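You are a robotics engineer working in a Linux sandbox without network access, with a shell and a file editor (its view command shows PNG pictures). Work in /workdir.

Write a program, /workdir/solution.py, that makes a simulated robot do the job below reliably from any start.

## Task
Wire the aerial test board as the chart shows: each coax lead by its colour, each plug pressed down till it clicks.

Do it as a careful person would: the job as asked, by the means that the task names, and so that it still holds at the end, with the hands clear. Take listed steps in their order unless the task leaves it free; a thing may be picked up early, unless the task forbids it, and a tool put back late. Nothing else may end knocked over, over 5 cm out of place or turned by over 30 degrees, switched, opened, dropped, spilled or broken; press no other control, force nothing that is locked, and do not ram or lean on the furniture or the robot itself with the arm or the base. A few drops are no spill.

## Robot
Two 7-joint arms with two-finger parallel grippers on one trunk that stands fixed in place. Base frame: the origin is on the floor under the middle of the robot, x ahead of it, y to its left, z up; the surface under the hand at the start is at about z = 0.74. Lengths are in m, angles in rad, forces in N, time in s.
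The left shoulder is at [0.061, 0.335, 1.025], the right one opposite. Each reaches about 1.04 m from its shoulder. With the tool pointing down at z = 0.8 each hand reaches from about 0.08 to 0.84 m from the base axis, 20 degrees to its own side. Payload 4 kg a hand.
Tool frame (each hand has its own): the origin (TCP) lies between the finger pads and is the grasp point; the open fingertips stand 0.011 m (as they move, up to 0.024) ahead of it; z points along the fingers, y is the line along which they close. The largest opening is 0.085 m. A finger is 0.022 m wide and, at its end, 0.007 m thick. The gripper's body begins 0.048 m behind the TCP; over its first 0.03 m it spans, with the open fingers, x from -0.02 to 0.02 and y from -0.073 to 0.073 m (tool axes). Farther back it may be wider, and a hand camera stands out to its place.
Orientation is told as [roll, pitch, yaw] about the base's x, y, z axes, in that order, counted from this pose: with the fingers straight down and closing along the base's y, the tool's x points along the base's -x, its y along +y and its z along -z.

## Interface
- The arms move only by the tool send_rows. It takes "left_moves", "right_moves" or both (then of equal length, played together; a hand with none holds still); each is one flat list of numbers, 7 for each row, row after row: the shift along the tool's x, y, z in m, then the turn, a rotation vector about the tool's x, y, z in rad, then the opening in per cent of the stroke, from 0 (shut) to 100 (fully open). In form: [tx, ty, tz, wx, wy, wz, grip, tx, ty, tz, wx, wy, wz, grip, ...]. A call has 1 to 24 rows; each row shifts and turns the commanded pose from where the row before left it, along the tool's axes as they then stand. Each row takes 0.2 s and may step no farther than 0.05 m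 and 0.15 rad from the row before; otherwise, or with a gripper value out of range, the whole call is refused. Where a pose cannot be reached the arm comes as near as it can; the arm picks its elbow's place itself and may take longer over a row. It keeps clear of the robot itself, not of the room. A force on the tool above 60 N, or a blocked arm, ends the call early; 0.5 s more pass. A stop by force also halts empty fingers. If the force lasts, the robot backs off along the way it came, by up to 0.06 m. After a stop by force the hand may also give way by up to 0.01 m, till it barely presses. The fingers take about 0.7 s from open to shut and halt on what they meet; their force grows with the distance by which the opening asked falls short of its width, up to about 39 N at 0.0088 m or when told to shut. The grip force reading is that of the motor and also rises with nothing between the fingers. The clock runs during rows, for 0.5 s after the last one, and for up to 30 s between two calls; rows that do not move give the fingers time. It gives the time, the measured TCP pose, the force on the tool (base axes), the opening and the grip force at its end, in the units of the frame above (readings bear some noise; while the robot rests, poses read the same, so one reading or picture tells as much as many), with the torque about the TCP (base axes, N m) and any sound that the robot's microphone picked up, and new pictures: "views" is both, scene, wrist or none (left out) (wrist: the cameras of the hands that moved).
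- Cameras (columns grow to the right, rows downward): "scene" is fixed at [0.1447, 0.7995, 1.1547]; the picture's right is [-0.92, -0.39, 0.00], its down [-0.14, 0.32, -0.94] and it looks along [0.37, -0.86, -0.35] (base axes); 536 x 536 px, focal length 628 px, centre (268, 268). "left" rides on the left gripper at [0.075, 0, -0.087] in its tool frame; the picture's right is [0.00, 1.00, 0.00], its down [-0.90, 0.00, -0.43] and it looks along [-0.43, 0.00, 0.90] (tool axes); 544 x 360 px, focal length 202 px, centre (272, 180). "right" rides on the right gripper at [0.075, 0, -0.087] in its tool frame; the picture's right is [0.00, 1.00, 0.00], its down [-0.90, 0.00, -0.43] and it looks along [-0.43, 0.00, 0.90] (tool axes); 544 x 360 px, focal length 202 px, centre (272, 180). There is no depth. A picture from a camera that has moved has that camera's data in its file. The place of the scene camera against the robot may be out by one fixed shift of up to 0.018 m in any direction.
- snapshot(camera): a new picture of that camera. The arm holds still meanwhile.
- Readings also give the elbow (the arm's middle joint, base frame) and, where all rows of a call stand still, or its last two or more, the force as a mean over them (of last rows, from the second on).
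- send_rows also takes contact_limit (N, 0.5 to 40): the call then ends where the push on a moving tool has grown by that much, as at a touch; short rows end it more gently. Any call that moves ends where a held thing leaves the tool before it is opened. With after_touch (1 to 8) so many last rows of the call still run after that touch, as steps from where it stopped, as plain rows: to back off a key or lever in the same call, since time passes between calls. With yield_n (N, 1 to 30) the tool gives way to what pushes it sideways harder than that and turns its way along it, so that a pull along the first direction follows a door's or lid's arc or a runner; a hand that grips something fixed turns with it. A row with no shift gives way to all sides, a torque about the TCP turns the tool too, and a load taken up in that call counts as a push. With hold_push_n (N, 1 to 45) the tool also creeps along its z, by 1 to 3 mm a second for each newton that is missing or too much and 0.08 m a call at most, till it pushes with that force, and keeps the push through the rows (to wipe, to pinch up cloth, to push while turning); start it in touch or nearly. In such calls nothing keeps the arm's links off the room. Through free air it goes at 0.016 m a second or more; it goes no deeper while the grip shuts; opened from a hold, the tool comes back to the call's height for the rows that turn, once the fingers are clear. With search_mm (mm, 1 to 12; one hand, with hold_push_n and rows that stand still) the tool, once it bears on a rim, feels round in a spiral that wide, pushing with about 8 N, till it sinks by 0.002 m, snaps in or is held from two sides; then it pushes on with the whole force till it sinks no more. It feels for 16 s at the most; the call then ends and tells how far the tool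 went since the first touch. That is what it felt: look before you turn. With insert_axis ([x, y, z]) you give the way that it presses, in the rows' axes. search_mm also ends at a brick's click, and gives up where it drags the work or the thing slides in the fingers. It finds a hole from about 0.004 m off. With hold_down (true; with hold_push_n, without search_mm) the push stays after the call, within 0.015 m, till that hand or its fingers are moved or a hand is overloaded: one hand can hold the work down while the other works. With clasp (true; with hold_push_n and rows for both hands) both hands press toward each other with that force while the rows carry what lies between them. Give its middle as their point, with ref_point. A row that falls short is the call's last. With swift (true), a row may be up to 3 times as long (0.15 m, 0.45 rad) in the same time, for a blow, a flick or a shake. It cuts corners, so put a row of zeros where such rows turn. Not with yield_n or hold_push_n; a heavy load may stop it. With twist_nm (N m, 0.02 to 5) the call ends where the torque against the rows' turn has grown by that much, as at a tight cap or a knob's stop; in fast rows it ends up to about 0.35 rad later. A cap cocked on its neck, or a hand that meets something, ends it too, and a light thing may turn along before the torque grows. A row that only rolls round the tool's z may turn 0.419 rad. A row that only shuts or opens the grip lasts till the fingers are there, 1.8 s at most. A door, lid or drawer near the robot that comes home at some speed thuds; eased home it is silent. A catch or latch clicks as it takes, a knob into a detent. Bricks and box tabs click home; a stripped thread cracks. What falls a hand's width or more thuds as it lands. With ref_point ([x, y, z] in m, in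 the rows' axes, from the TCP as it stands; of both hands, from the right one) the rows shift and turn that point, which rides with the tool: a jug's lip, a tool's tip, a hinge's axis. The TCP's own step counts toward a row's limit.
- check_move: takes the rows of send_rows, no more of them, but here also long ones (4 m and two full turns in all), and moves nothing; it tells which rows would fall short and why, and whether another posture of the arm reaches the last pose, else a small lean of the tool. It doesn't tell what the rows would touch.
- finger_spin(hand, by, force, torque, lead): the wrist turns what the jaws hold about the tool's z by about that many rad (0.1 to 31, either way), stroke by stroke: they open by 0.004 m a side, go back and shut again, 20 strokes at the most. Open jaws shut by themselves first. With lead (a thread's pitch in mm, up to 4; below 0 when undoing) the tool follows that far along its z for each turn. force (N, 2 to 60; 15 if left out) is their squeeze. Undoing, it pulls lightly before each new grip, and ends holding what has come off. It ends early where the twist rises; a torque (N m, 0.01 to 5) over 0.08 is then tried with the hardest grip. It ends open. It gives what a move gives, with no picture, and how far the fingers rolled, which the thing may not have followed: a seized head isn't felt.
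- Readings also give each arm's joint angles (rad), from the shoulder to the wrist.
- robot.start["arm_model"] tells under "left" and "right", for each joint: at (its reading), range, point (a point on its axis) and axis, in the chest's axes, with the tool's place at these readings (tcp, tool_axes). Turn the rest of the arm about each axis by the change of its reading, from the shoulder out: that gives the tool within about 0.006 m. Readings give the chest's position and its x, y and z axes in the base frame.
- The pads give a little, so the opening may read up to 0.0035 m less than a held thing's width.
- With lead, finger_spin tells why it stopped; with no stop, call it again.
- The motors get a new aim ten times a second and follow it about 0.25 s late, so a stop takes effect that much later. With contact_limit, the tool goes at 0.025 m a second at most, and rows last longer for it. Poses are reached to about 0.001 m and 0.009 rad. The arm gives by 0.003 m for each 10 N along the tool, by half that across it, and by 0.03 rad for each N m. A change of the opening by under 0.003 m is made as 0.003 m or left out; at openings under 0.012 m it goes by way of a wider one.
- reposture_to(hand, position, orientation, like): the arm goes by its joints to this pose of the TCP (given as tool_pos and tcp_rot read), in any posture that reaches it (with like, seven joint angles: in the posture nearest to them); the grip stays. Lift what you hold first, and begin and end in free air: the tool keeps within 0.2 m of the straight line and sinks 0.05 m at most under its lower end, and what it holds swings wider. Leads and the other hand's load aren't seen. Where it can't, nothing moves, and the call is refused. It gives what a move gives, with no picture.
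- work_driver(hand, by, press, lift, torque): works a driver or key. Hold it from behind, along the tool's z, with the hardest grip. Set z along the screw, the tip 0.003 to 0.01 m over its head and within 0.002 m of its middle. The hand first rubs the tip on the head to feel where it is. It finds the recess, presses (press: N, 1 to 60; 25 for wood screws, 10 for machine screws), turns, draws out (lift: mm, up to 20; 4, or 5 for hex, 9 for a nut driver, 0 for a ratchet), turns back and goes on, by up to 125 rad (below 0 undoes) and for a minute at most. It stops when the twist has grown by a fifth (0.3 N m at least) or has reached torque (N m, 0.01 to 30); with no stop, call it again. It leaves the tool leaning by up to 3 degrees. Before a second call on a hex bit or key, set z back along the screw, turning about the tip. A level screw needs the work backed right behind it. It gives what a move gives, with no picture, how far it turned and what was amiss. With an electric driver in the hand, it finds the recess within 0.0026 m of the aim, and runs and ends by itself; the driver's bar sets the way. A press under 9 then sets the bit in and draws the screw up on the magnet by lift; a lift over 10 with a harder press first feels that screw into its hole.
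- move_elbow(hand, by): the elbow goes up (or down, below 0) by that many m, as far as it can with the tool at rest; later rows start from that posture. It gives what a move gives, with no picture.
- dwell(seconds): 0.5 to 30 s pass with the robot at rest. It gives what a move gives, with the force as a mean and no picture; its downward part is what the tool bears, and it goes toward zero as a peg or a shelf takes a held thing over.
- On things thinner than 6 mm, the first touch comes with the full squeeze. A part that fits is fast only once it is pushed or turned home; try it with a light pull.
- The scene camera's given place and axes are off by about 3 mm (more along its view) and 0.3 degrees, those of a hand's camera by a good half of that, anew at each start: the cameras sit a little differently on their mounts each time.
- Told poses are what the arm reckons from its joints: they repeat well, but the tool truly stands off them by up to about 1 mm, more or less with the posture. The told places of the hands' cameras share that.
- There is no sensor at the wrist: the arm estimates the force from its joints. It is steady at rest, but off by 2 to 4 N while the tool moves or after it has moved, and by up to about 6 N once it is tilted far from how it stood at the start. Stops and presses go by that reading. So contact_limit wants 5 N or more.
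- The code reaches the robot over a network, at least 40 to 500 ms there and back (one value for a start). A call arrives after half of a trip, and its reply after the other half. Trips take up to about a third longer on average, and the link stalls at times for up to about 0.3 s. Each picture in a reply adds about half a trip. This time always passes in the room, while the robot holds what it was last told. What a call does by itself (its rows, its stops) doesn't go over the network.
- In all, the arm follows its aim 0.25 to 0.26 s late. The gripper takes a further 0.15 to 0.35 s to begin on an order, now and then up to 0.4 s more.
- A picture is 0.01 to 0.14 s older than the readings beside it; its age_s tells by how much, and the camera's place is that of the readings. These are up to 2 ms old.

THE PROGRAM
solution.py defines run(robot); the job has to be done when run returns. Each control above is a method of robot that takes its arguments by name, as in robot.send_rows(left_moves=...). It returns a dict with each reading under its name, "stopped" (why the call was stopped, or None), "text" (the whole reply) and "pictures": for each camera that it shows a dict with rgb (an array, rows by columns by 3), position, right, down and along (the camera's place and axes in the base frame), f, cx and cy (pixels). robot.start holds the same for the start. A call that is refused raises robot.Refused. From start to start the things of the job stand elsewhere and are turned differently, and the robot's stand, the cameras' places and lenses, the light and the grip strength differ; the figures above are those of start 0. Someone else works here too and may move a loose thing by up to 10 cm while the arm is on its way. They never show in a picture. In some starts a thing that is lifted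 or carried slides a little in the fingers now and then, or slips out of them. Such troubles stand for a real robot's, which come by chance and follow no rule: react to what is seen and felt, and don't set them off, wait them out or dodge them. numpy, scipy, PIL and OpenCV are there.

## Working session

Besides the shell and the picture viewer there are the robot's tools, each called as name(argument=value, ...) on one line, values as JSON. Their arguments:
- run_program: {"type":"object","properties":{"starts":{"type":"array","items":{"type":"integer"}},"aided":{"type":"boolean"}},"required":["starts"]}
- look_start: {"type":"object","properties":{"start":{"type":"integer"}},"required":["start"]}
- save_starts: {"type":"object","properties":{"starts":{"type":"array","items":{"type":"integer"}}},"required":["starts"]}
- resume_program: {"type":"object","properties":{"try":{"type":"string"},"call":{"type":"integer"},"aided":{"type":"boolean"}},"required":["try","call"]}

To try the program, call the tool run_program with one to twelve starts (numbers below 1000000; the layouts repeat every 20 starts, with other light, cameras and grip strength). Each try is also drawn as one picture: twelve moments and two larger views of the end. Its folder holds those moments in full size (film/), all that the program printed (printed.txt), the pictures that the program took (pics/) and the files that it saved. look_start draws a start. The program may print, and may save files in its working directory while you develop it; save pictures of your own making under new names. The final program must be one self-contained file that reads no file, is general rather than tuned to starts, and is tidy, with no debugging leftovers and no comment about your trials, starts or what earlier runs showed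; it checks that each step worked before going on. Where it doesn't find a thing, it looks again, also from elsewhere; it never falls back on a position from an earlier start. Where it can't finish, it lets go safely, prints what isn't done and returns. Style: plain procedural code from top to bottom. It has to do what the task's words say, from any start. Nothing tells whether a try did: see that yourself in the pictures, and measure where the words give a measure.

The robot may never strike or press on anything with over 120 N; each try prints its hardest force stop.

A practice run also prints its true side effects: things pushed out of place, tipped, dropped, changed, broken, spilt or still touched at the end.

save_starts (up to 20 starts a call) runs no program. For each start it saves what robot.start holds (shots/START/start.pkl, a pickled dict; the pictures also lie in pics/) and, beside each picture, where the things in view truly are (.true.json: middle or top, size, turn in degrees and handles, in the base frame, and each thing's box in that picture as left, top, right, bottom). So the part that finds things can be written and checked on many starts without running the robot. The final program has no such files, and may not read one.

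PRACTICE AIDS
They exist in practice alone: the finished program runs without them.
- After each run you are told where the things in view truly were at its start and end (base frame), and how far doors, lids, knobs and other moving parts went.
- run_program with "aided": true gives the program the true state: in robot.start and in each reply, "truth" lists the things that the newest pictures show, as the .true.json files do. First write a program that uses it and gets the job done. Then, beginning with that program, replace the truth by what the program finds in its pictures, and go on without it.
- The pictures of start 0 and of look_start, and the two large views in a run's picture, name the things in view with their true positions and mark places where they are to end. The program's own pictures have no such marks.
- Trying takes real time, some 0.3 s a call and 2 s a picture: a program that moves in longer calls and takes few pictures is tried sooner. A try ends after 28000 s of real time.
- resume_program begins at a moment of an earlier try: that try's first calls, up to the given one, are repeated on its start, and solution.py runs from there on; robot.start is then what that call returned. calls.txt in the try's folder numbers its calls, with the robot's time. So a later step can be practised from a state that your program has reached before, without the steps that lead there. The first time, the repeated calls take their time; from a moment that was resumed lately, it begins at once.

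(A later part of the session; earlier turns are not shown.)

```bash
cd /workdir && cat src/b_see.py | head -420
```

```text
# ---------------------------------------------------------------- pictures

def ramp(value, low, high):
    return np.clip((value - low) / (high - low), 0, 1)


def develop(picture):
    """A hand's picture, white-balanced on the table and split into hue, saturation and brightness."""
    rgb = picture["rgb"].astype(np.float32) / 255
    height, width = rgb.shape[:2]
    clear = np.ones((height, width), np.uint8)
    outline = np.array(FINGER_OUTLINE, np.int32)
    cv2.fillPoly(clear, [outline], 0)
    cv2.fillPoly(clear, [outline * [-1, 1] + [width, 0]], 0)
    lit = rgb[(rgb.max(2) > 0.2) & (rgb.max(2) < 0.9) & (clear > 0)]
    tints, cast = lit / lit.mean(1, keepdims=True), np.float32(TABLE_TINT)
    for reach in (0.13, 0.08, 0.06):
        grey = np.linalg.norm(tints - cast, axis=1) < reach
        if grey.sum() > 2000:
            cast = np.median(tints[grey], 0)
    rgb = np.where(rgb > 0.98, (rgb / cast).max(2, keepdims=True), rgb / cast)
    hue, saturation, brightness = cv2.split(cv2.cvtColor(cv2.GaussianBlur(rgb, (0, 0), 0.5), cv2.COLOR_RGB2HSV))
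    hue -= (hue < 75) * 14.5 * (brightness - 0.65)  # the camera makes bright warm colours yellower
    axes = np.stack([picture["right"], picture["down"], picture["along"]], 1)
    return SimpleNamespace(hue=hue, saturation=saturation, brightness=brightness, grey=rgb.mean(2),
                           clear=clear.astype(np.float32), eye=np.array(picture["position"]), axes=axes,
                           f=picture["f"], centre=np.array([picture["cx"], picture["cy"]]) - 0.5)


def remounted(view, mount):
    """The view with its camera shifted and turned by the six numbers of a mounting error."""
    place = {"eye": view.eye + view.axes @ mount[:3], "axes": view.axes @ Rotation.from_rotvec(mount[3:]).as_matrix()}
    return SimpleNamespace(**{**vars(view), **place})


def project(view, points):
    local = (points - view.eye) @ view.axes
    return view.centre + view.f * local[..., :2] / np.maximum(local[..., 2:], 1e-3)


def rays(view, pixels):
    flat = (pixels - view.centre) / view.f
    return unit(np.concatenate([flat, np.ones_like(flat[..., :1])], -1) @ view.axes.T)


def at_height(view, pixels, height):
    way = rays(view, pixels)
    return view.eye + way * (height - view.eye[2]) / np.minimum(way[..., 2:], -1e-3)


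def sample(image, view, points):
    """The image's values where the points appear in it, and zero outside."""
    column, row = np.moveaxis(np.rint(np.clip(project(view, points), -1, 1e4)).astype(int), -1, 0)
    return np.pad(image, 1)[np.minimum(row + 1, image.shape[0] + 1), np.minimum(column + 1, image.shape[1] + 1)]


def lead_mask(view, colour):
    """How surely each pixel has a lead's colour, from 0 to 1.  A glare with the colour on both sides counts as that colour."""
    low, high = HUES[colour]
    hue = (view.hue - (low + high) / 2 + 180) % 360 - 180
    strength = view.saturation * (1 + ramp(view.brightness, 0.85, 0.95))
    mask = ramp((high - low) / 2 - np.abs(hue), -1.5, 1.5) * ramp(strength, 0.15, 0.4) * ramp(view.brightness, 0.05, 0.1)
    bridged = cv2.morphologyEx(mask, cv2.MORPH_CLOSE, np.ones((13, 13), np.uint8))
    return np.where((view.brightness > 0.97) & (view.saturation < 0.2), bridged, mask)


def surface_masks(view):
    """The pixels that may belong to each of the surfaces that the board and the chart are known by."""
    warm = (view.hue > 15) & (view.hue < 46)
    return {"orange": warm & (view.saturation > 0.6), "wood": warm & (view.saturation > 0.22) & (view.saturation < 0.7),
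            "azure": (view.hue > 190) & (view.hue < 220) & (view.saturation > 0.3), "plain": view.saturation < 0.25}


def patch_points(patch, step):
    """A grid over a patch given as (colour, from, to, from, to, ...)."""
    first, second = (np.linspace(low, high, 2 + int((high - low) / step)) for low, high in (patch[1:3], patch[3:5]))
    return [grid.ravel() for grid in np.meshgrid(first, second)]


def match_stand(views, pattern, middle, reach):
    """The stand (x, y, yaw) within reach of the middle at which a pattern of (colour, points)
    agrees best with the views, and that agreement, 1 at the most."""
    masks = [surface_masks(view) for view in views]
    best, steps = np.array(middle, float), np.array([0.012, 0.012, 0.09])
    for spans in (np.array(reach), steps * 2.01, steps * 0.67):
        xs, ys, yaws = (best[k] + steps[k] * np.arange(-(spans[k] // steps[k]), spans[k] // steps[k] + 1) for k in range(3))
        shifts = np.stack([grid.ravel() for grid in np.meshgrid(xs, ys, [0.0])], -1)
        scores = np.zeros((len(yaws), len(shifts)))
        for row, yaw in zip(scores, yaws):
            for colour, points in pattern:
                where = to_base((0, 0, yaw), points) + shifts[:, None]
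                seen = sum(sample(view.clear, view, where).mean(1) for view in views)
                agree = sum(sample(view.clear * mask[colour], view, where).mean(1) for view, mask in zip(views, masks))
                agree += 0.4 * (0.5 - seen).clip(0)  # what is out of view speaks neither for nor against
                row += np.log(agree / np.maximum(seen, 0.5) + 0.05) * (1 if colour in ("orange", "azure") else 0.4)
        row, column = np.unravel_index(scores.argmax(), scores.shape)
        best, steps = np.array([*shifts[column, :2], yaws[row]]), steps / 3
    weight = sum(1 if colour in ("orange", "azure") else 0.4 for colour, _ in pattern)
    return best, np.exp(scores.max() / weight) - 0.05


def match_board(views):
    pattern = []
    for patch in BOARD_PATCHES:
        u, v = patch_points(patch, 0.025)
        pattern.append((patch[0], np.stack([u, v, np.full_like(u, patch[5])], -1)))
    return match_stand(views, pattern, (0.45, 0.0, 0.0), (0.2, 0.3, 0.4))


def match_chart(views, middle, reach):
    pattern = [(patch[0], on_sheet(*patch_points(patch, 0.02))) for patch in CHART_PATCHES]
    return match_stand(views, pattern, middle, reach)


def socket_pixel(view, top):
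    """Where the dark disc in a bright ring that tops a socket appears, near the given point; or None."""
    step, half, slack = 0.00025, 26, 32
    line = np.arange(-half - slack, half + slack + 1) * step
    grid = top + np.stack(np.meshgrid(line, line, [0.0]), -1)[:, :, 0]
    if sample(view.clear, view, grid[slack:-slack, slack:-slack]).min() == 0:
        return None
    pixels = project(view, grid).astype(np.float32)
    radius = np.hypot(*np.meshgrid(line[slack:-slack], line[slack:-slack])).astype(np.float32)
    patch = cv2.remap(view.grey, pixels[..., 0], pixels[..., 1], cv2.INTER_CUBIC)
    fit = np.nan_to_num(cv2.matchTemplate(patch, ramp(radius, 0.0042, 0.0052), cv2.TM_CCOEFF_NORMED,
                                          mask=np.float32(radius < 0.0062)), posinf=0)
    row, column = np.unravel_index(fit.argmax(), fit.shape)
    return pixels[row + half, column + half] if fit.max() > 0.8 else None


def fit_board(board, views):
    """Refine the board's stand and both cameras' mounting errors on the sockets in (hand, view) pairs.

    Returns the stand, the errors and how many sightings of each hand agree with them."""
    guess = np.r_[board, np.zeros(12)]
    for _ in range(2):
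        sightings = []
        for hand, view in views:
            first = 3 + 6 * HANDS.index(hand)
            for place in SOCKETS.values():
                pixel = socket_pixel(remounted(view, guess[first:first + 6]), to_base(guess[:3], place))
                if pixel is not None:
                    sightings.append((first, view, place, pixel))

        def misses(x):
            gaps = [project(remounted(view, x[first:first + 6]), to_base(x[:3], place)) - pixel
                    for first, view, place, pixel in sightings]
            return np.concatenate(gaps + [0.4 * x[3:] / np.tile([0.002] * 3 + [0.003] * 3, 2)])

        guess = least_squares(misses, guess, loss="cauchy", f_scale=0.7, x_scale=0.001).x
    close = np.hypot(*misses(guess)[:-12].reshape(-1, 2).T) < 1.2
    counts = [sum(ok and seen[0] == first for ok, seen in zip(close, sightings)) for first in (3, 9)]
    return guess[:3], dict(zip(HANDS, guess[3:].reshape(2, 6))), dict(zip(HANDS, counts))


def read_wiring(view, chart):
    """The two sockets that the chart marks in each colour, or None where it is not plain to read."""
    names, colours = list(SOCKETS), list(HUES) * 2
    u, v, _ = np.array(list(SOCKETS.values())).T
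    dots = np.stack([0.094 + 0.83 * u, 1.08 * v], -1)
    disc = np.array([(0, 0), (1, 0), (-1, 0), (0, 1), (0, -1), (0.7, 0.7), (0.7, -0.7), (-0.7, 0.7), (-0.7, -0.7)]) * 0.003
    masks = [lead_mask(view, colour) * view.clear for colour in colours]
    best, wiring = 0.6, None
    slips = np.linspace(-0.008, 0.008, 9)
    for slip in np.stack(np.meshgrid(slips, slips, [0, -0.03, 0.03]), -1).reshape(-1, 3):
        points = to_base(chart + slip, on_sheet(*np.moveaxis(dots[:, None] + disc, -1, 0)))
        shares = np.array([sample(mask, view, points).mean(1) for mask in masks])
        rows, columns = linear_sum_assignment(-shares)
        if shares[rows, columns].min() > best:
            best = shares[rows, columns].min()
            wiring = {colour: sorted(names[columns[row]] for row in rows if colours[row] == colour) for colour in HUES}
    return wiring


def plug_cover(middle, axis, eye, ways, blur, swell):
    """How far the coloured part of a plug, blurred and swollen by so much, covers each ray from the eye: 0 to 1."""
    offset = middle - eye
    cos = ways @ axis
    sin = np.sqrt(np.maximum(1 - cos ** 2, 1e-4))
    beside = np.abs(np.cross(ways, axis) @ offset) / sin
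    back = PLUG_MIDDLE - ((ways @ offset) * cos - offset @ axis) / sin ** 2
    start, end, radius = np.array(PLUG_PARTS).T[..., None]
    bulge = np.abs(cos) * np.sqrt(np.maximum(radius ** 2 - beside ** 2, 0))
    outside = np.maximum(beside - radius, np.maximum(start - back, back - end) * sin - bulge)
    outside = np.maximum(outside[1:].min(0), np.where(cos < 0, -outside[0], -1))
    return 0.5 - 0.5 * np.tanh((outside - swell) / blur)


def plug_axis(yaw, dip):
    return np.cos(dip) * heading(yaw) - np.sin(dip) * UP


def resting_height(dip):
    """The height of a plug's middle when it touches the table."""
    return TABLE + max((PLUG_MIDDLE - end) * np.sin(dip) + part[2] * abs(np.cos(dip)) for part in PLUG_PARTS[:2] for end in part[:2])


def plug_window(view, mask, middle):
    """The rays near a plug's middle that the fingers leave clear, the mask's values there and a pixel's size."""
    size = np.linalg.norm(middle - view.eye) / view.f
    span = np.arange(-int(0.045 / size), int(0.045 / size) + 1)
    pixels = np.stack(np.meshgrid(span, span), -1).reshape(-1, 2) + np.rint(project(view, middle)).astype(int)
    pixels = pixels[np.all((pixels >= 0) & (pixels < mask.shape[::-1]), 1)]
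    ways = rays(view, pixels)
    keep = (np.linalg.norm(np.cross(ways, middle - view.eye), axis=1) < 0.03) & (view.clear[pixels[:, 1], pixels[:, 0]] > 0)
    return ways[keep], mask[pixels[keep, 1], pixels[keep, 0]], size


def overlap(cover, near, mask):
    """The share that a plug's cover and the mask near it have in common."""
    return (cover * mask).sum() / (np.maximum(cover, mask * np.minimum(1, 2 * near)).sum() + 1e-6)


def plug_shift(view, colour, middle, axis):
    """How far toward its tip a plug stands from where it is expected, and its score there.

    The shoulder makes half of the score, since it catches the light when the barrel is in the shade."""
    ways, mask, size = plug_window(view, lead_mask(view, colour), middle)
    across, best = unit(np.cross(axis, middle - view.eye)), middle

    def score(place):
        layers = np.array([plug_cover(place, axis, view.eye, ways, blur, 0.2 * size) for blur in (0.55 * size, 0.004)] + [mask])
        shoulder = np.linalg.norm(np.cross(ways, place - SHOULDER * axis - view.eye), axis=1) < 0.0085
        return (overlap(*layers) + overlap(*layers[:, shoulder])) / 2

    for shifts, asides in ((np.linspace(-0.014, 0.014, 15), np.linspace(-0.004, 0.004, 5)),
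                           (np.linspace(-0.002, 0.002, 9), np.linspace(-0.001, 0.001, 3))):
        best = max([best + shift * axis + aside * across for shift, aside in product(shifts, asides)], key=score)
    return (best - middle) @ axis, score(best)


def fit_plug(views, masks, middle, starts):
    """Fit a plug to the masks near a point, trying each (yaw, dip) in starts.  Returns it, or None.

    The plug has a middle, an axis that points to its tip, and a score: its overlap with the masks."""
    windows = [(view.eye, *plug_window(view, mask, middle)) for view, mask in zip(views, masks)]
    if min(len(window[1]) for window in windows) < 50:
        return None

    def covers(x, blur):
        return [plug_cover(x[:3], plug_axis(*x[3:5]), eye, ways, max(blur, 0.55 * size), swell * size)
                for (eye, ways, _, size), swell in zip(windows, x[5:])]

    def misses(x, blur):
        sunk = max(0, resting_height(x[4]) - x[2])
        return np.concatenate([cover - window[2] for cover, window in zip(covers(x, blur), windows)]
                              + [[sunk * 10000], (x[5:] - 0.2) * (30 if blur else 3)])

    scale = [0.001] * 3 + [0.05] * 2 + [0.5] * len(views)
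    rough = [least_squares(misses, np.r_[middle, start, [0.2] * len(views)], args=(0.002,), x_scale=scale, max_nfev=12)
             for start in starts]
    fine = [least_squares(misses, fit.x, args=(0,), x_scale=scale, max_nfev=15)
            for fit in sorted(rough, key=lambda fit: fit.cost)[:2]]
    x = min(fine, key=lambda fit: fit.cost).x
    score = min(overlap(cover, near, window[2]) for cover, near, window in zip(covers(x, 0), covers(x, 0.004), windows))
    ends = x[:3] + np.outer([0.02, 0, -0.02], plug_axis(*x[3:5]))
    if min(sample(view.clear, view, ends).min() for view in views) == 0 or np.abs(x[5:]).max() > 1.5:
        return None
    if x[2] < TABLE + PLUG_RADIUS + 0.0015 and abs(x[4]) < 0.12:
        x[2], x[4] = TABLE + PLUG_RADIUS, 0
    return SimpleNamespace(middle=x[:3], axis=plug_axis(*x[3:5]), score=score, socket=None)


def over_board(job, view, pixels):
    """Which of the pixels show the board or lie in front of it."""
    over = np.zeros(len(pixels), bool)
    for u0, u1, v0, v1, top in BOXES.values():
        for height in (0, top / 2, top):
            u, v, _ = from_base(job.board, at_height(view, pixels, TABLE + height)).T
            over |= (u > u0 - 0.003) & (u < u1 + 0.003) & (v > v0 - 0.003) & (v < v1 + 0.003)
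    return over


def bench_mask(job, view, colour):
    """The lead's mask without the chart, the pale colours of the board and the floor, and what lies beyond the bench."""
    mask = lead_mask(view, colour) * view.clear
    pixels = np.stack([columns, rows], -1)
    u, v, _ = from_base(job.board, at_height(view, pixels, TABLE + 0.02)).T
    away = (u < FRONT_EDGE - 0.08) | (u > BACK_WALL) | (v < RIGHT_WALL) | (v > LEFT_EDGE)
    if colour in ("yellow", "blue"):
        away |= (over_board(job, view, pixels) | (u < FRONT_EDGE + 0.02)) & (view.saturation[rows, columns] < 0.45)
    for height in (0.03, 0.07, 0.11, 0.16, 0.22):
        x, y, z = from_base(job.chart, at_height(view, pixels, TABLE + height)).T
        away |= (x > z * np.tan(CHART_LEAN)) & (np.abs(y) < CHART_HALF_WIDTH - 0.015) & (view.eye[2] > TABLE + height)
    mask[rows[away], columns[away]] = 0
    return mask


def thickness(mask):
    """Each pixel's distance from the edge of the mask, with glints filled in."""
    solid = cv2.morphologyEx(np.uint8(mask > 0.5), cv2.MORPH_CLOSE, np.ones((2, 2), np.uint8))
    return cv2.distanceTransform(solid, cv2.DIST_L2, 5)


def find_plugs(job, views, colour):
    """The loose plugs of a colour that both views show, the clearest first."""
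    masks = [bench_mask(job, view, colour) for view in views]
    depths = [thickness(mask) for mask in masks]
    rows, columns = np.nonzero(depths[0] >= 2)
    pixels = np.stack([columns, rows], -1)
    points = np.concatenate([at_height(views[0], pixels, TABLE + height) for height in np.arange(PLUG_RADIUS, 0.1, 0.004)])
    radii = np.array([sample(depth, view, points) * ((points - view.eye) @ view.axes[:, 2]) / view.f
                      for view, depth in zip(views, depths)])
    likely = (radii.min(0) > 0.005) & (radii.max(0) < 0.0115)
    standing = [seated_middle(job, name) for name in job.seated & set(job.wiring[colour])]
    for middle in standing:
        likely &= np.linalg.norm(points - middle, axis=1) > 0.02
    points, merit = points[likely], (radii.min(0) - 0.03 * points[:, 2])[likely]
    plugs = []
    for _ in range(8):
        if len(points) == 0:
            break
        near = np.linalg.norm(points - points[merit.argmax()], axis=1) < 0.016
        level = near & (np.abs(points[:, 2] - points[merit.argmax(), 2]) < 0.001)
        middle = points[level].mean(0)
        yaw = bearing(np.linalg.svd(points[level] - middle, full_matrices=False)[2][0])
        plug = fit_plug(views, masks, middle, [(yaw + quarter * np.pi / 2, 0) for quarter in range(4)] + [(yaw, 0.8), (yaw + np.pi, 0.8)])
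        if (plug and plug.score > 0.6 and all(np.linalg.norm(plug.middle - other.middle) > 0.012 for other in plugs)
                and all(np.linalg.norm(plug.middle - other) > 0.035 for other in standing)):
            plugs.append(plug)
            near |= np.linalg.norm(np.cross(unit(points - views[0].eye), plug.middle - views[0].eye), axis=1) < 0.012
        points, merit = points[~near], merit[~near]
    plugs.sort(key=lambda plug: -plug.score)
    return [plug for plug in plugs[:2 - len(standing)] if plug.score > plugs[0].score - 0.1]


def table_clutter(job, view, colour):
    """Points of a lead that lie on the table, as rows of x, y and the lead's thickness there."""
    depth = thickness(bench_mask(job, view, colour))
    rows, columns = np.nonzero(depth)
    pixels = np.stack([columns, rows], -1)
    points = at_height(view, pixels, TABLE + 0.005)
    widest = cv2.dilate(depth, np.ones((9, 9), np.uint8))[rows, columns]
    points[:, 2] = 2 * widest * ((points - view.eye) @ view.axes[:, 2]) / view.f
    return points[~over_board(job, view, pixels)]
```

```bash
cd /workdir && cat src/c_arm.py
```

```text
# ---------------------------------------------------------------- the arms and the room around them

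def arm_model(start, hand):
    """An arm as three links that stand in line when all its joints read zero."""
    model = start["arm_model"][hand]
    points = np.vstack([model["point"], model["tcp"]]) + start["chest position"]
    axes = unit(np.vstack([model["axis"], model["tool_axes"]]))
    for joint in reversed(range(7)):
        undo = turned(axes[joint], -model["at"][joint])
        points[joint + 1:] = points[joint] + (points[joint + 1:] - points[joint]) @ undo.T
        axes[joint + 1:] = axes[joint + 1:] @ undo.T
    upper, fore, last = np.diff(points[1::2, 2])
    return SimpleNamespace(shoulder=np.r_[points[0, :2], points[1, 2]], upper=upper, fore=fore, last=last,
                           signs=np.rint(axes[:7, 1] + axes[:7, 2]), limits=np.array(model["range"]),
                           tool=Rotation.from_matrix(axes[7:].T).as_matrix())


def arm_places(arm, postures):
    """Elbows, wrists, tool positions and tool axes for an array of postures."""
    angles = postures * arm.signs
    upper = Rotation.from_euler("ZYZ", angles[:, :3]).as_matrix()
    fore = upper @ turned(LEFT, angles[:, 3])
    axes = fore @ Rotation.from_euler("ZYZ", angles[:, 4:]).as_matrix() @ arm.tool
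    elbows = arm.shoulder + arm.upper * upper[..., 2]
    wrists = elbows + arm.fore * fore[..., 2]
    return elbows, wrists, wrists + arm.last * axes[..., 2], axes


def ball_joint_angles(turns):
    """Both sets of angles about z, y and z that make up each of the rotation matrices."""
    angles = np.stack([np.arctan2(turns[:, 1, 2], turns[:, 0, 2]), np.arccos(np.clip(turns[:, 2, 2], -1, 1)),
                       np.arctan2(turns[:, 2, 1], -turns[:, 2, 0])], 1)
    return angles, angles * [1, -1, 1] + [np.pi, 0, np.pi]


def arm_postures(arm, pose):
    """Postures that give a pose, whatever the joint limits, with the elbow at steps round its circle."""
    span = pose[0] - arm.last * pose[1][:, 2] - arm.shoulder
    cos = (span @ span - arm.upper ** 2 - arm.fore ** 2) / (2 * arm.upper * arm.fore)
    bend = np.arccos(np.clip(cos, -1, 1))
    lead = np.arctan2(arm.fore * np.sin(bend), arm.upper + arm.fore * np.cos(bend))
    along = unit(span)
    outward = turned(along, np.linspace(-1.9, 1.9, 39)) @ unit(UP - along * along[2])
    x, z = np.sin(lead) * along - np.cos(lead) * outward, np.cos(lead) * along + np.sin(lead) * outward
    upper = np.stack([x, np.cross(z, x), z], -1)
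    wrist = (upper @ turned(LEFT, bend)).transpose(0, 2, 1) @ pose[1] @ arm.tool.T
    return wrap(arm.signs * np.vstack([np.c_[first, np.full(len(first), bend), last]
                                       for first in ball_joint_angles(upper) for last in ball_joint_angles(wrist)]))


def finger_balls(gap):
    """The pads at an opening, as balls in the tool frame."""
    return np.array([(end * x, side * (gap / 2 + radius), z, radius) for end in (1, -1) for side in (1, -1)
                     for x, z, radius in ((0.0075, 0.0203, 0.0035), (0.006, 0.011, 0.005), (0.004, -0.002, 0.0075))])


def carried(balls, positions, axes):
    """Balls of the tool frame in the base frame, for one pose or an array of them."""
    centres = positions[..., None, :] + balls[:, :3] @ np.swapaxes(axes, -1, -2)
    return np.concatenate([centres, np.broadcast_to(balls[:, 3:], centres[..., :1].shape)], -1)


def link_balls(arm, postures):
    elbows, wrists = arm_places(arm, postures)[:2]
    centres = np.concatenate([np.linspace(elbows, arm.shoulder, 5, axis=1)[:, :2], np.linspace(elbows, wrists, 5, axis=1)[:, 1:4]], 1)
    return np.concatenate([centres, np.full(centres[..., :1].shape, 0.06)], -1)


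def arm_balls(arm, postures):
    """The whole arm with its open hand, for an array of postures."""
    hand = np.vstack([HAND_BALLS, finger_balls(STROKE), [(0, side * 0.055, -0.03, 0.02) for side in (1, -1)]])
    return np.concatenate([link_balls(arm, postures), carried(hand, *arm_places(arm, postures)[2:])], 1)


def ball_gaps(balls, others):
    """For each ball, the distance to the nearest of the others."""
    gaps = (cdist(balls[..., :3].reshape(-1, 3), others[:, :3]) - others[:, 3]).min(1, initial=1.0)
    return gaps.reshape(balls.shape[:-1]) - balls[..., 3]


def clearance(job, hand, balls):
    """For each set of balls, the least distance from anything solid; the other arm is at its rest."""
    u, v, z = np.moveaxis(from_base(job.board, balls[..., :3]), -1, 0)
    gaps = [z, BACK_WALL - u, v - RIGHT_WALL, np.maximum(LEFT_EDGE - v, z - 0.3)]
    for u0, u1, v0, v1, top in BOXES.values():
        gaps.append(np.sqrt((u - u.clip(u0, u1)) ** 2 + (v - v.clip(v0, v1)) ** 2 + (z - top).clip(0) ** 2))
    x, y, _ = np.moveaxis(from_base(job.chart, balls[..., :3]), -1, 0)
    gaps.append(np.max([z * np.sin(CHART_LEAN) - x * np.cos(CHART_LEAN), np.abs(y) - CHART_HALF_WIDTH,
                        z - CHART_LENGTH * np.cos(CHART_LEAN)], 0))
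    standing = [(*(socket_top(job, name) + height * UP), PLUG_RADIUS) for name in job.seated for height in (0.006, 0.02, 0.034)]
    others = np.vstack([TRUNK_BALLS, job.idle["left" if hand == "right" else "right"]] + standing)
    return np.minimum(np.min(gaps, 0) - balls[..., 3], ball_gaps(balls, others)).min(-1)


def arch(first, last, height, spread):
    """Balls along the arch that a cord stands in between two points, wider where its place is less sure."""
    angle = np.linspace(0, np.pi, 15)[:, None]
    return np.c_[first + (last - first) * (1 - np.cos(angle)) / 2 + height * np.sin(angle) * UP, 0.003 + spread * np.sin(angle)]


def wired_ends(job):
    """For each lead with both plugs in, the two points at which the cord leaves them."""
    return [[socket_top(job, name) + 0.04 * UP for name in ends] for ends in job.wiring.values() if job.seated.issuperset(ends)]


def cord_clearance(job, balls, loose=False):
    """For each set of balls, the least distance from the cords of wired leads and, if asked, of half-wired ones."""
    arches = [np.zeros((0, 4))] + [arch(*ends, 0.105, 0.017) for ends in wired_ends(job)]
    for colour, ends in job.wiring.items():
        if loose and len(job.seated.intersection(ends)) == 1 and job.hints[colour]:
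            anchor = socket_top(job, *job.seated.intersection(ends))
            arches.append(arch(anchor + 0.04 * UP, job.hints[colour][0] + 0.03 * UP, 0.11, 0.03))
    return ball_gaps(balls, np.vstack(arches)).min(-1)


def crossing_cost(job, track):
    """What it costs to take a plug along a track that passes through the arch of a wired lead."""
    chords = np.vstack([np.linspace(*ends, 15)[:, :2] for ends in wired_ends(job)] + [(9, 9)])
    return 6 * ramp(cdist(track[:, :2], chords).min(), 0.035, 0.01)


def free_postures(job, hand, stance):
    """The postures for a stance that keep off the joint limits and the room, and what each costs."""
    arm = job.arms[hand]
    postures = arm_postures(arm, pose_of(stance))
    slack = np.minimum(postures - arm.limits[:, 0], arm.limits[:, 1] - postures).min(1)
    postures, slack = postures[slack > 0.1], slack[slack > 0.1]
    if len(postures) == 0:
        return postures, slack
    gaps = clearance(job, hand, link_balls(arm, postures))
    costs = ramp(slack, 0.45, 0.1) ** 2 + ramp(gaps, 0.12, 0.03) ** 2 + ramp(np.abs(postures[:, [1, 5]]), 0.35, 0).sum(1) ** 2
    return postures[gaps > 0.03], costs[gaps > 0.03]


def route_postures(job, hand, stances, unbroken):
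    """The cheapest run of postures through the stances, with no leap in it; or None.

    If unbroken, the arm is at the first stance already; else it has yet to travel there."""
    layers, parents = [joints(job, hand)[None]], []
    totals = np.zeros(1)
    for stance in stances:
        postures, costs = free_postures(job, hand, stance)
        if len(postures) == 0:
            return None
        leaps = cdist(postures, layers[-1], "chebyshev")
        if parents or unbroken:
            sums = totals + cdist(postures, layers[-1], "sqeuclidean") * 4 + np.where(leaps > 0.6, np.inf, 0)
        else:
            sums = totals + 2 * leaps ** 2
        totals = sums.min(1) + 0.3 * costs
        if np.isinf(totals.min()):
            return None
        layers.append(postures)
        parents.append(sums.argmin(1))
    index, run = totals.argmin(), []
    for postures, parent in zip(layers[::-1], parents[::-1]):
        run.append(postures[index])
        index = parent[index]
    return np.array(run[::-1])


# ---------------------------------------------------------------- moving

def joints(job, hand):
    return np.array(job.reply[hand + "_joint angles"])


def measured_pose(job, hand):
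    return np.array(job.reply[hand + "_tool_pos"]), tool_axes(*job.reply[hand + "_tcp_rot"])


def listen(job, reply):
    """Count the clicks of plugs that go home and the pops of plugs that come out."""
    sounds = " ".join(line for line in reply["text"].splitlines() if line.startswith("heard"))
    job.clicks += sounds.count("snap")
    job.pops += sounds.count("pop")


def take_note(job, hand, reply, aim):
    """Keep a call's reply and the pose that the hand is now commanded to.  Returns whether it got to its aim."""
    job.reply = reply
    listen(job, reply)
    arrived = aim is not None and not reply["stopped"] and np.linalg.norm(measured_pose(job, hand)[0] - aim[0]) < 0.012
    job.aims[hand] = aim if arrived else measured_pose(job, hand)
    return arrived


def move(job, hand, stance, gap, still=0, step=0.025, **options):
    """Go a short, straight way with the fingers asked to this gap, then stand for some rows.  Returns whether the hand got there."""
    (position, axes), aim = job.aims[hand], pose_of(stance)
    shift, spin = aim[0] - position, turn_between(axes, aim[1])
    count = 1 + int(max(np.linalg.norm(shift) / step, np.linalg.norm(spin) / 0.12))
    rows = []
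    for _ in range(count):
        rows.append([*(axes.T @ shift / count), *(spin / count), 100 * gap / STROKE])
        axes = axes @ Rotation.from_rotvec(spin / count).as_matrix()
    rows += [[0] * 6 + [100 * gap / STROKE]] * still
    for first in range(0, len(rows), 24):
        moves = {hand + "_moves": np.ravel(rows[first:first + 24]).tolist()}
        arrived = take_note(job, hand, job.robot.send_rows(**moves, **options), aim)
        if job.reply["stopped"]:
            break
    return arrived


def set_fingers(job, hand, gap, rows=3):
    moves = {hand + "_moves": [0, 0, 0, 0, 0, 0, 100 * gap / STROKE] * rows}
    take_note(job, hand, job.robot.send_rows(**moves), job.aims[hand])
    return job.reply[hand + "_finger_gap"]


def swing(job, hand, pose, posture):
    """Go to a pose by the joints.  Returns whether the robot found a way there."""
    try:
        reply = job.robot.reposture_to(hand=hand, position=pose[0].tolist(), orientation=tool_angles(pose[1]).tolist(),
                                       like=posture.tolist())
    except job.robot.Refused:
        return False
    take_note(job, hand, reply, pose)
    if reply["stopped"]:
        raise RuntimeError(f"the {hand} arm was stopped: {reply['stopped']}")
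    return True


def joint_line(start, end, step):
    return np.linspace(start, end, 2 + int(np.abs(end - start).max() / step))


def way_flaws(job, hand, way):
    """How much nearer than it should an empty hand comes to solid things, and to cords, on a way by the joints."""
    arm = job.arms[hand]
    line = np.vstack([joint_line(first, last, 0.05) for first, last in zip(way, way[1:])])
    balls, (elbows, _, positions, _) = arm_balls(arm, line), arm_places(arm, line)
    own = np.linalg.norm(np.linspace(arm.shoulder, elbows, 5) - positions, axis=2).min(0) - 0.15
    own = np.minimum(own, CEILING - positions[:, 2])
    from_ends = cdist(positions, positions[[0, -1]])
    return [max(0, (np.minimum(0.035, (gaps[[0, -1]] - 0.005 + 0.1 * from_ends).min(1)) - gaps).max())
            for gaps in (np.minimum(clearance(job, hand, balls), own), cord_clearance(job, balls, True))]


def free_way(job, hand, posture, attempt):
    """Postures that lead an empty hand to the given one, round whatever is in the way.  Later attempts take other ways."""
    arm, start, dice = job.arms[hand], joints(job, hand), np.random.default_rng(attempt)
    ways = [np.array([start, posture])] * (attempt < 2)
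    for spread in np.linspace(0.1 + 0.1 * attempt, 0.9, 500):
        way = np.linspace(start, posture, dice.integers(3, 5))
        way[1:-1] += dice.normal(0, spread, 7) + dice.normal(0, spread / 2, way[1:-1].shape)
        way[1:-1] = way[1:-1].clip(arm.limits[:, 0] + 0.15, arm.limits[:, 1] - 0.15)
        ways.append(way)
    best, least = None, np.inf
    for way in sorted(ways, key=lambda way: np.abs(np.diff(way, axis=0)).max(1).sum() + 0.3 * len(way)):
        solid, cords = way_flaws(job, hand, way)
        if solid < 0.01 and 3 * solid + cords < least:
            best, least = way, 3 * solid + cords
        if least == 0:
            break
    return best


def travel(job, hand, stance, posture):
    """Take an empty hand to a stance.  If the robot refuses a swing, try shorter ones and other ways."""
    for attempt in range(5):
        way = free_way(job, hand, posture, attempt)
        if way is not None:
            stops = np.vstack([joint_line(first, last, 0.5 if attempt else 1.1)[1:] for first, last in zip(way, way[1:])])
            poses = list(zip(*arm_places(job.arms[hand], stops)[2:]))[:-1] + [pose_of(stance)]
            if all(swing(job, hand, pose, stop) for pose, stop in zip(poses, stops)):
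                return
    raise RuntimeError(f"the {hand} arm has no free way")


def go_to(job, hand, stance):
    postures, costs = free_postures(job, hand, stance)
    if len(postures) == 0:
        raise RuntimeError(f"the {hand} arm does not reach")
    leaps = np.abs(postures - joints(job, hand))
    travel(job, hand, stance, postures[(leaps.max(1) + 0.2 * leaps.sum(1) + 1.5 * costs).argmin()])


def follow(job, hand, corners):
    """Carry the hand from the first corner, where it is, along the others, in as few swings as keep near them.

    Where there is no swing, the hand goes on in rows."""
    arm, stances = job.arms[hand], route(corners)
    postures = route_postures(job, hand, stances, True)
    marks = np.array([(0, 0, 0.02, 0), (0.08, 0, -0.1, 0), (0, 0.07, -0.07, 0)])
    track = np.array([carried(marks, *pose_of(stance)).ravel() for stance in route(corners, 0.006)])

    def keeps_near(posture):
        places = arm_places(arm, joint_line(joints(job, hand), posture, 0.05))[2:]
        strays = cdist(carried(marks, *places).reshape(len(places[0]), -1), track).min(1)
        return strays.max() < 0.035 and np.abs(posture - joints(job, hand)).max() < 1.2

    while len(stances) > 1:
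        far = 1
        while far < len(stances) - 1 and postures is not None and keeps_near(postures[far + 1]):
            far += 1
        if postures is not None and swing(job, hand, pose_of(stances[far]), postures[far]):
            stances, postures = stances[far:], postures[far:]
        elif far > 1 and swing(job, hand, pose_of(stances[1]), postures[1]):
            stances, postures = stances[1:], postures[1:]
        elif move(job, hand, stances[1], 0):
            stances = stances[1:]
            postures = route_postures(job, hand, stances, True)
        else:
            raise RuntimeError(f"the {hand} arm cannot follow the way")


def rest(job, hand):
    """Bring a hand up to its own side, out of the other's way."""
    if np.linalg.norm(measured_pose(job, hand)[0] - REST[hand][:3]) > 0.01:
        go_to(job, hand, REST[hand])
    job.idle[hand] = arm_balls(job.arms[hand], joints(job, hand)[None])[0]


def take_turn(job, hand):
    rest(job, "left" if hand == "right" else "right")


def snapshot(job, hand):
    reply = job.robot.snapshot(camera=hand)
    listen(job, reply)
    return remounted(develop(reply["pictures"][hand]), job.mounts[hand])


def look(job, hand, eye, pitch=0.0, yaw=0.0):
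    """A view from this place of the camera, or from above it where the hand has no room there."""
    take_turn(job, hand)
    for rise in (0, 0.03, 0.06, 0.1, 0.15):
        axes = tool_axes(0, pitch, yaw)
        stance = np.r_[eye + rise * UP - axes @ CAMERA, pitch, yaw]
        balls = carried(np.vstack([HAND_BALLS, finger_balls(STROKE)]), stance[:3], axes)
        if clearance(job, hand, balls) > 0.03 and cord_clearance(job, balls, True) > 0.03:
            break
    else:
        raise RuntimeError(f"the {hand} hand has no room to look")
    go_to(job, hand, stance)
    return snapshot(job, hand)
```

```bash
cd /workdir && sed -n 1,370p src/d_job.py
```

```text
# ---------------------------------------------------------------- finding the board, the chart and the plugs

def side_of(point):
    return "left" if point[1] > 0 else "right"


def measure_board(job, views):
    """Measure the roughly known board, and the cameras' mounts, on its sockets.  Returns whether they fit.

    The (hand, view) pairs taken on the way are added to the views."""
    for hand in HANDS:
        for turn in (0, 1, -1, 0.5, -0.5):
            yaw = job.board[2] + 0.85 * turn
            views.append((hand, look(job, hand, to_base(job.board, (0.05, 0, 0.26)) - 0.03 * heading(yaw), 0, yaw)))
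            if (hand, turn) == ("left", 0):
                job.board = match_board([views[-1][1]])[0]
            if turn not in (0, 1):
                job.board, mounts, counts = fit_board(job.board, views)
                if counts[hand] >= 18:
                    break
        if counts[hand] < 8:
            return False
    job.mounts = mounts
    return True


def find_board(job):
    """Find the board in the first pictures, or else from other places.  Returns the views taken."""
    views = [(hand, develop(job.robot.start["pictures"][hand])) for hand in HANDS]
    for eye in (None, (0.3, 0.05, 1.2), (0.35, -0.15, 1.15), (0.35, 0.25, 1.15)):
        if eye:
            views = [(side_of(eye), look(job, side_of(eye), np.array(eye)))]
        board, score = match_board([view for _, view in views])
        if score > 0.55:
            job.board, job.chart = board, np.r_[to_base(board, (0.2, 0, 0))[:2], board[2]]
            if measure_board(job, views):
                return [remounted(view, job.mounts[hand]) for hand, view in views]
    raise RuntimeError("the board was not found")


def read_chart(job):
    """Find where the chart stands and which sockets each lead joins."""
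    middle = to_base(job.board, (0.25, 0, 0))
    for u, v, height in ((0.02, 0, 0.29), (0, -0.08, 0.33), (0, 0.08, 0.33), (0.05, 0, 0.26), (-0.06, 0, 0.3)):
        view = look(job, "right", to_base(job.board, (u, v, height)), -0.88, job.board[2])
        chart, score = match_chart([view], (*middle[:2], job.board[2]), (0.12, 0.25, 0.4))
        wiring = read_wiring(view, chart) if score > 0.5 else None
        if wiring:
            job.chart = chart
            job.wiring = wiring
            return
    raise RuntimeError("the chart could not be read")


def plug_spots(job, views, colour):
    """Places on the table where the views show something as thick as a plug in this colour, the plainest first."""
    points = np.vstack([table_clutter(job, view, colour)[::3] for view in views])
    points, spots = points[(points[:, 2] > 0.011) & (points[:, 2] < 0.022), :2], []
    while len(points) > 4 and len(spots) < 2:
        near = cdist(points[::1 + len(points) // 200], points) < 0.06
        near = near[near.sum(1).argmax()]
        spots.append(np.r_[points[near].mean(0), TABLE])
        points = points[~near]
    return spots


def survey(job, colour, tries):
    """Look for a lead's loose plugs, first where they are thought to be.  Returns them and what lies on the table there."""
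    bench = [to_base(job.board, (u, v, 0)) for u, v in ((0, 0.35), (0, -0.33), (-0.08, 0), (0.1, 0), (0.15, 0.4), (0.15, -0.35),
                                                       (-0.15, 0.3), (-0.15, -0.3))]
    spots, visited = job.hints[colour] + bench, []
    while spots and len(visited) < tries:
        spot = spots.pop(0)
        if any(np.linalg.norm(spot - other) < 0.04 for other in visited):
            continue
        visited.append(spot)
        u, v, _ = from_base(job.board, spot)
        middle = to_base(job.board, (max(u - 0.035, -0.13), np.clip(v, RIGHT_WALL + 0.19, LEFT_EDGE - 0.1), 0.26))
        try:
            views = [look(job, side_of(middle), middle + aside * LEFT) for aside in (0.07, -0.07)]
        except RuntimeError:
            continue
        plugs = find_plugs(job, views, colour)
        near = [plug for plug in plugs if np.linalg.norm((plug.middle - spot)[:2]) < 0.1]
        if near:
            return near, {other: table_clutter(job, views[1], other) for other in HUES}
        spots = [np.r_[plug.middle[:2], TABLE] for plug in plugs] + plug_spots(job, views, colour)[:1] + spots
    return [], {}


# ---------------------------------------------------------------- planning

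def without(job, name):
    """The job as it stands with this socket empty."""
    return SimpleNamespace(**{**vars(job), "seated": job.seated - {name}})


def holding(lean, tip, dip, yaw):
    """The stance that puts a held plug's tip at a point, dipped by an angle and pointing against the yaw."""
    axis = plug_axis(yaw + np.pi, dip)
    corner = tip - GRIP_BACK * axis + GRIP_DEPTH * plug_axis(yaw + np.pi, dip + np.pi / 2)
    return np.r_[corner - tool_axes(0, lean - dip, yaw) @ FINGER_CORNER, lean - dip, yaw]


def grasp_yaws(plug):
    """The yaws at which the fingers can close on a plug."""
    yaws = [bearing(-plug.axis)]
    if -plug.axis[2] > np.sin(STEEP):
        yaws += [yaw for yaw in YAWS if abs(plug.axis @ heading(yaw + np.pi / 2)) < 0.3]
    return yaws


def grasp_stance(plug, lean, yaw, away=0.0):
    """The stance that grips a plug, or the one so far back on the way to it."""
    dip = np.arctan2(-plug.axis[2], -plug.axis @ heading(yaw))
    tip = plug.middle + PLUG_MIDDLE * plug_axis(yaw + np.pi, dip) + away * plug_axis(yaw + np.pi, (dip - np.pi) / 2)
    return holding(lean, tip, dip, yaw)


def over_socket(job, name, lean, yaw, height):
    return holding(lean, socket_top(job, name) + height * UP, np.pi / 2, yaw)


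def stance_cost(job, hand, stance, gap):
    """How tight a stance is for the hand and the arm; infinite where it cannot be taken."""
    body, fingers = carried(HAND_BALLS, *pose_of(stance)), carried(finger_balls(gap), *pose_of(stance))
    room = clearance(job, hand, body)
    if room < 0.003 or clearance(job, hand, fingers) < 0.0003:
        return np.inf
    costs = free_postures(job, hand, stance)[1]
    pressed = max(0, -cord_clearance(job, np.vstack([body, fingers])))
    return 2 * ramp(room, 0.025, 0.003) + 200 * pressed + costs.min(initial=np.inf) + ramp(len(costs), 16, 0)


def finger_room(plug, yaw, colour, clutter):
    """How far the table is free of leads beside the place where a plug is gripped."""
    room, grip = 1.0, plug.middle - (GRIP_BACK - PLUG_MIDDLE) * plug.axis
    for other, points in clutter.items():
        along, beside = np.abs((points - grip) @ heading(yaw)), np.abs((points - grip) @ heading(yaw + np.pi / 2))
        room = beside[(along < 0.011) & (beside > (0.013 if other == colour else 0.008))].min(initial=room)
    return room if grip[2] < TABLE + 0.03 else 1.0


def seat_costs(job, hand, lean, name):
    """What it costs to come to a socket with each of the yaws."""
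    seats = [over_socket(job, name, lean, yaw, -PIN_LENGTH - 0.002) for yaw in YAWS]
    return np.array([stance_cost(job, hand, seat, 0.03) + stance_cost(job, hand, drawn_back(seat, 0.06), 0.03) / 2 for seat in seats])


def drawn_back(stance, distance):
    return shifted(stance, -distance * pose_of(stance)[1][:, 2])


def cord_costs(bearings):
    """What it costs, by yaw and bearing, that the cord has to leave the socket past the hand."""
    return 3 * ramp(-np.cos(np.subtract.outer(YAWS, bearings)), 0, 1)


def round_anchor(anchor, start, end, sense, radius):
    """A way from one point to another round a socket, within a radius of it, and the angle that it sweeps."""
    sweep = sense * ((sense * (bearing(end - anchor) - bearing(start - anchor))) % (2 * np.pi))
    shares = np.linspace(0, 1, 3 + int(abs(sweep) / 0.8))[:-1]
    radii = np.interp(shares, (0, 1), [np.linalg.norm((point - anchor)[:2]) for point in (start, end)]).clip(0, radius)
    return np.array([anchor + reach * heading(bearing(start - anchor) + share * sweep) for share, reach in zip(shares, radii)]), sweep


def resting_plug(foot, way, side, radius, twist):
    """How a second plug comes to rest when set down this way from a socket, with the cord bent to a side of the hand."""
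    return SimpleNamespace(middle=np.r_[(foot + radius * heading(way - 0.15 * side))[:2], resting_height(0.35)],
                           axis=plug_axis(way + twist * side, 0.35))


def landing_costs(job, colour, first, second, clutter):
    """What it costs to set the second plug down and to fetch it, by the side of the cord's bend and the bearing from the first socket."""
    foot, target = np.r_[socket_top(job, first)[:2], TABLE], socket_top(job, second)
    others = np.vstack([points for other, points in clutter.items() if other != colour] + [(9, 9, 0)])
    thick = np.vstack([others[others[:, 2] > 0.01], (9, 9, 0)])
    later = SimpleNamespace(**{**vars(job), "seated": job.seated | {first}})
    seats = {(hand, lean): seat_costs(later, hand, lean, second) + cord_costs(bearing(foot - target)) for hand in HANDS for lean in LEANS}
    costs = np.full((2, len(BEARINGS)), np.inf)
    for index, way in enumerate(BEARINGS):
        place = foot + np.outer(np.linspace(RESTING_RADII[1], LANDING_RADIUS, 12), heading(way))
        u, v, _ = from_base(job.board, place).T
        edge = min((u - FRONT_EDGE).min(), (LEFT_EDGE - v).min())
        plate = np.maximum(BOXES["plate"][0] - u, np.abs(v) - BOXES["plate"][3]).min()
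        if edge < 0.025 or plate < -0.01 or clearance(job, "left", np.c_[place + 0.05 * UP, np.zeros(len(place))][3:]) < 0.049:
            continue
        tracks = [np.linspace(foot, place[0], 12)[3:]] + [round_anchor(foot, place[0], target, sense, 1)[0] for sense in (1, -1)]
        crossings = [crossing_cost(job, np.linspace(track[:-1], track[1:], 8).reshape(-1, 3)) for track in tracks]
        cost = (2 * ramp(edge, 0.08, 0.025) + 4 * ramp(plate, 0.05, -0.01) + ramp(cdist(place[:, :2], others[:, :2]).min(), 0.04, 0)
                + crossings[0] / 3 + min(crossings[1:]) + sum(3 * ramp(np.linalg.norm(place[-1] - tried), 0.15, 0.03) for tried in job.landed[colour]))
        for row, side in zip(costs, (-1, 1)):
            fetches = []
            for radius, twist in zip(RESTING_RADII, (0.75, 0.95, 0.5)):
                plug = resting_plug(foot, way, side, radius, twist)
                yaw = grasp_yaws(plug)[0]
                fetches.append(4 * ramp(cdist([plug.middle[:2]], thick[:, :2]).min(), 0.045, 0.015) + min(
                    stance_cost(later, hand, grasp_stance(plug, lean, yaw), 0.03) + (seat + 0.5 * np.abs(wrap(YAWS - yaw))).min()
                    + 5 * (hand != side_of(plug.middle)) + 2 * ramp(abs(yaw), 1.7, 2.6) for (hand, lean), seat in seats.items()))
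            row[index] = cost + np.clip(fetches, 0, 20).mean()
    return costs


def carry_corners(job, plan):
    """The way of a held plug from just over where it lay to just over its goal."""
    grasp, goal = grasp_stance(plan.plug, plan.lean, plan.side), plan.goal
    lifted, arrived = shifted(grasp, 0.04 * UP), shifted(goal, 0.05 * UP)
    if plan.landing is not None:
        raised = np.r_[plan.plug.middle[:2], TABLE + HANG_HEIGHT + 0.07, plan.tilt, plan.side]
        hanging = plan.landing - HANG_AHEAD * heading(goal[4]) - HANG_ASIDE * heading(goal[4] + plan.bend) + HANG_HEIGHT * UP
        hanging = np.r_[hanging, plan.tilt, goal[4]]
        low = np.r_[plan.landing + 0.11 * heading(bearing(goal[:3] - plan.landing)) + 0.15 * UP, plan.tilt, goal[4]]
        return [lifted, raised, shifted(hanging, 0.07 * UP), shifted(hanging, -0.03 * UP), low, arrived]
    before = shifted(drawn_back(goal, 0.05), 0.025 * UP)
    points = round_anchor(socket_top(job, plan.anchor), plan.start, before[:3], plan.sense, 0.12 if plan.tilt else 0.09)[0]
    yaws = np.linspace(plan.side, goal[4], len(points) + 1)
    return [lifted, *(np.r_[point[:2], TABLE + 0.16, plan.tilt, yaw] for point, yaw in zip(points, yaws)), before, shifted(goal, 0.03 * UP)]


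def socket_goals(job, colour, clutter, chance):
    """The ways to end a carry on a socket's rim: each a hand, its lean and its stance, with a cost.

    For a first plug there is also a cost for each of the bearings at which the second may be set down."""
    goals = []
    for socket, other in (job.wiring[colour], job.wiring[colour][::-1]):
        if socket in job.seated:
            continue
        if other in job.seated:
            cords, landings = cord_costs(bearing(socket_top(job, other) - socket_top(job, socket))), [None] * len(YAWS)
        else:
            cords, landings = 0, cord_costs(BEARINGS)[:, None] + landing_costs(job, colour, socket, other, clutter) + [chance() for _ in BEARINGS]
        goals += [dict(cost=cost, hand=hand, lean=lean, goal=over_socket(job, socket, lean, yaw, 0), socket=socket, anchor=other,
                       landing=None, landings=row)
                  for hand in HANDS for lean in LEANS
                  for yaw, cost, row in zip(YAWS, seat_costs(job, hand, lean, socket) + cords, landings) if np.isfinite(cost)]
    return goals


def table_goals(job, colour, clutter, chance):
    """The ways to end a carry on the table, at places where a plug is easy to take."""
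    others = np.vstack([points[:, :2] for other, points in clutter.items() if other != colour] + [(9, 9)]
                       + [spot[:2] for other in HUES if other != colour and unwired(job, other) for spot in job.hints[other][:1]])
    side = np.sign(sum(SOCKETS[name][1] for name in job.wiring[colour]) + 0.1)
    goals = []
    for u in (-0.09, -0.04, 0.01):
        for v in (0.29, 0.37, 0.45, -0.29, -0.37, -0.45):
            tip = to_base(job.board, (u, v, PLUG_RADIUS))
            cost = (stance_cost(job, side_of(tip), holding(LEANS[0], tip, 0, 0), 0.03) + (v * side < 0) + chance()
                    + 2 * ramp(cdist([tip[:2] + (0.03, 0), tip[:2] + (0.12, 0)], others).min(), 0.08, 0.02))
            goals += [dict(cost=cost + abs(lean - SLIGHT_LEANS[1]), hand=hand, lean=lean, goal=holding(lean, tip, 0, 0), socket=None, anchor=None,
                           landing=np.r_[(tip + 0.17 * AHEAD)[:2], TABLE], landings=None)
                      for hand in HANDS for lean in np.r_[LEANS, SLIGHT_LEANS] if np.isfinite(cost)]
    return goals


def cord_bend(job, colour, plug, plugs, yaw, clutter):
    """The way, counted from the hand's yaw, in which the hairpin bend of the cord will lead from the upright plug."""
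    if plug.socket:
        return job.bends.get(colour, yaw + np.pi / 2) - yaw
    points = np.array([other.middle for other in plugs]) if len(plugs) > 1 else clutter[colour]
    along, beside = (points - plug.middle) @ heading(yaw), (points - plug.middle) @ heading(yaw + np.pi / 2)
    return np.copysign(np.pi / 2, np.sign(beside[(np.abs(beside) > 0.012) & (np.hypot(along - 0.04, beside) < 0.14)]).sum())


def grasp_options(job, colour, plugs, clutter, hand, lean):
    """The ways for a hand to take one of the plugs: each a plug, the hand's yaw and its opening, with a cost."""
    options = []
    for plug in plugs:
        for yaw in grasp_yaws(plug):
            room = finger_room(plug, yaw, colour, clutter)
            gap = np.clip(2 * (room - 0.009), 0.023, 0.032)
            cost = (stance_cost(job, hand, grasp_stance(plug, lean, yaw), gap)
                    + stance_cost(job, hand, grasp_stance(plug, lean, yaw, HOVER), gap) / 2 + 4 * ramp(room, 0.024, 0.014) + 4 * ramp(room, 0.014, 0.01) + 5 * (1 - plug.score)
                    + 2 * abs(plug.axis[2]) + 5 * abs(plug.axis @ heading(yaw + np.pi / 2)))
            if np.isfinite(cost):
                options.append(dict(cost=cost, plug=plug, side=yaw, gap=gap, bend=cord_bend(job, colour, plug, plugs, yaw, clutter)))
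    return options


def first_plan(job, plan):
    """Finish the plan for a first plug.  The second only stays where it is set down if the cord bends that way."""
    plan.goal = np.r_[plan.goal[:4], plan.side + wrap(plan.goal[4] - plan.side)]
    if plan.landings is not None:
        side = np.copysign(1, np.sin(plan.bend))
        costs = plan.landings[int(side > 0)] + 10 * ramp(np.abs(wrap(BEARINGS - plan.goal[4] - plan.bend + 0.45 * side)), 0.15, 1.6)
        plan.landing = np.r_[socket_top(job, plan.socket)[:2], TABLE] + LANDING_RADIUS * heading(BEARINGS[costs.argmin()])
        plan.cost += costs.min()


def second_plan(job, plan):
    """Finish the plan for a second plug.  The hand turns so that the cord never has to pass behind it."""
    anchor, target = socket_top(job, plan.anchor), socket_top(job, plan.socket)
    before = drawn_back(plan.goal, 0.05)[:3]
    sweep = round_anchor(anchor, plan.start, before, plan.sense, 1)[1] + wrap(bearing(target - anchor) - bearing(before - anchor))
    swivel = wrap(bearing(anchor - target) - plan.goal[4]) - wrap(bearing(anchor - plan.start) - plan.side)
    plan.goal = np.r_[plan.goal[:4], plan.side + sweep - swivel]
    stances = route(carry_corners(job, plan)[:-1])
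    pressed = -cord_clearance(job, np.array([carried(HAND_BALLS, *pose_of(stance)) for stance in stances[::2]]))
    plan.cost += 0.15 * abs(sweep + swivel) + crossing_cost(job, stances) + 60 * pressed.clip(0).mean()


def all_plans(job, colour, plugs, goals, clutter, chance):
    """Every pair of a grasp and a goal, the cheapest first."""
    grasps = {key: grasp_options(job, colour, plugs, clutter, *key) for key in {(goal["hand"], goal["lean"]) for goal in goals}}
    plans = []
    for goal in goals:
        anchored = goal["anchor"] in job.seated
        for grasp, sense in product(grasps[goal["hand"], goal["lean"]], (1, -1) if anchored else (0,)):
            plan = SimpleNamespace(**{**grasp, **goal, "cost": grasp["cost"] + goal["cost"]}, start=grasp["plug"].middle, sense=sense, tilt=0)
            (second_plan if anchored else first_plan)(job, plan)
            plan.cost += 0.5 * abs(plan.goal[4] - plan.side) + chance()
            plans.append(plan)
    return sorted((plan for plan in plans if np.isfinite(plan.cost)), key=lambda plan: plan.cost)


def high_over(plan):
    """The stance from which the hand comes down on its plug, clear of the cords."""
    return shifted(grasp_stance(plan.plug, plan.lean, plan.side, HOVER), 0.08 * UP)


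def plan_postures(job, plan):
    """The postures in which the arm carries a plan through in one sweep, or None."""
    corners = carry_corners(job, plan)
    if clearance(job, plan.hand, np.array([carried(HAND_BALLS, *pose_of(stance)) for stance in route(corners)])).min() < 0.015:
        return None
    approach = [high_over(plan)] + [grasp_stance(plan.plug, plan.lean, plan.side, away) for away in (HOVER, 0)]
    return route_postures(job, plan.hand, route(approach + corners + [shifted(plan.goal, -0.01 * UP)], 0.04), False)


def choose_plan(job, colour, plugs, goals, clutter, chance):
    """The cheapest plan that an arm can carry through, with the hand upright on the way or else tilted; or None."""
    for plan, tilt in product(all_plans(job, colour, plugs, goals, clutter, chance)[:100], (0, -0.4)):
        plan.tilt = tilt
        postures = plan_postures(job, plan)
        if postures is not None:
            plan.posture = postures[0]
            return plan
    return None


# ---------------------------------------------------------------- handling

def holds_plug(job, hand):
    return abs(job.reply[hand + "_finger_gap"] - 2 * PLUG_RADIUS) < 0.0015


def check_grip(job, hand):
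    if not holds_plug(job, hand):
        raise RuntimeError("the plug slipped out of the fingers")


def aimed_stance(job, hand):
    return np.r_[job.aims[hand][0], tool_angles(job.aims[hand][1])[1:]]


def let_go(job, hand, gap):
    """Open a little, draw back along the fingers and upward, then open wide."""
    set_fingers(job, hand, gap, 5)
    back = drawn_back(aimed_stance(job, hand), 0.045)
    move(job, hand, back, gap, step=0.015)
    move(job, hand, shifted(drawn_back(back, 0.04), 0.06 * UP), gap)
    set_fingers(job, hand, STROKE)


def sight_plug(job, colour, plan):
    """Measure the chosen plug again from close by, from both sides of it."""
    hover, views = grasp_stance(plan.plug, plan.lean, plan.side, HOVER), []
    for aside in (0.04, -0.04):
        stance = shifted(hover, aside * heading(plan.side + np.pi / 2))
        if clearance(job, plan.hand, carried(np.vstack([HAND_BALLS, finger_balls(STROKE)]), *pose_of(stance))) < 0.008:
```

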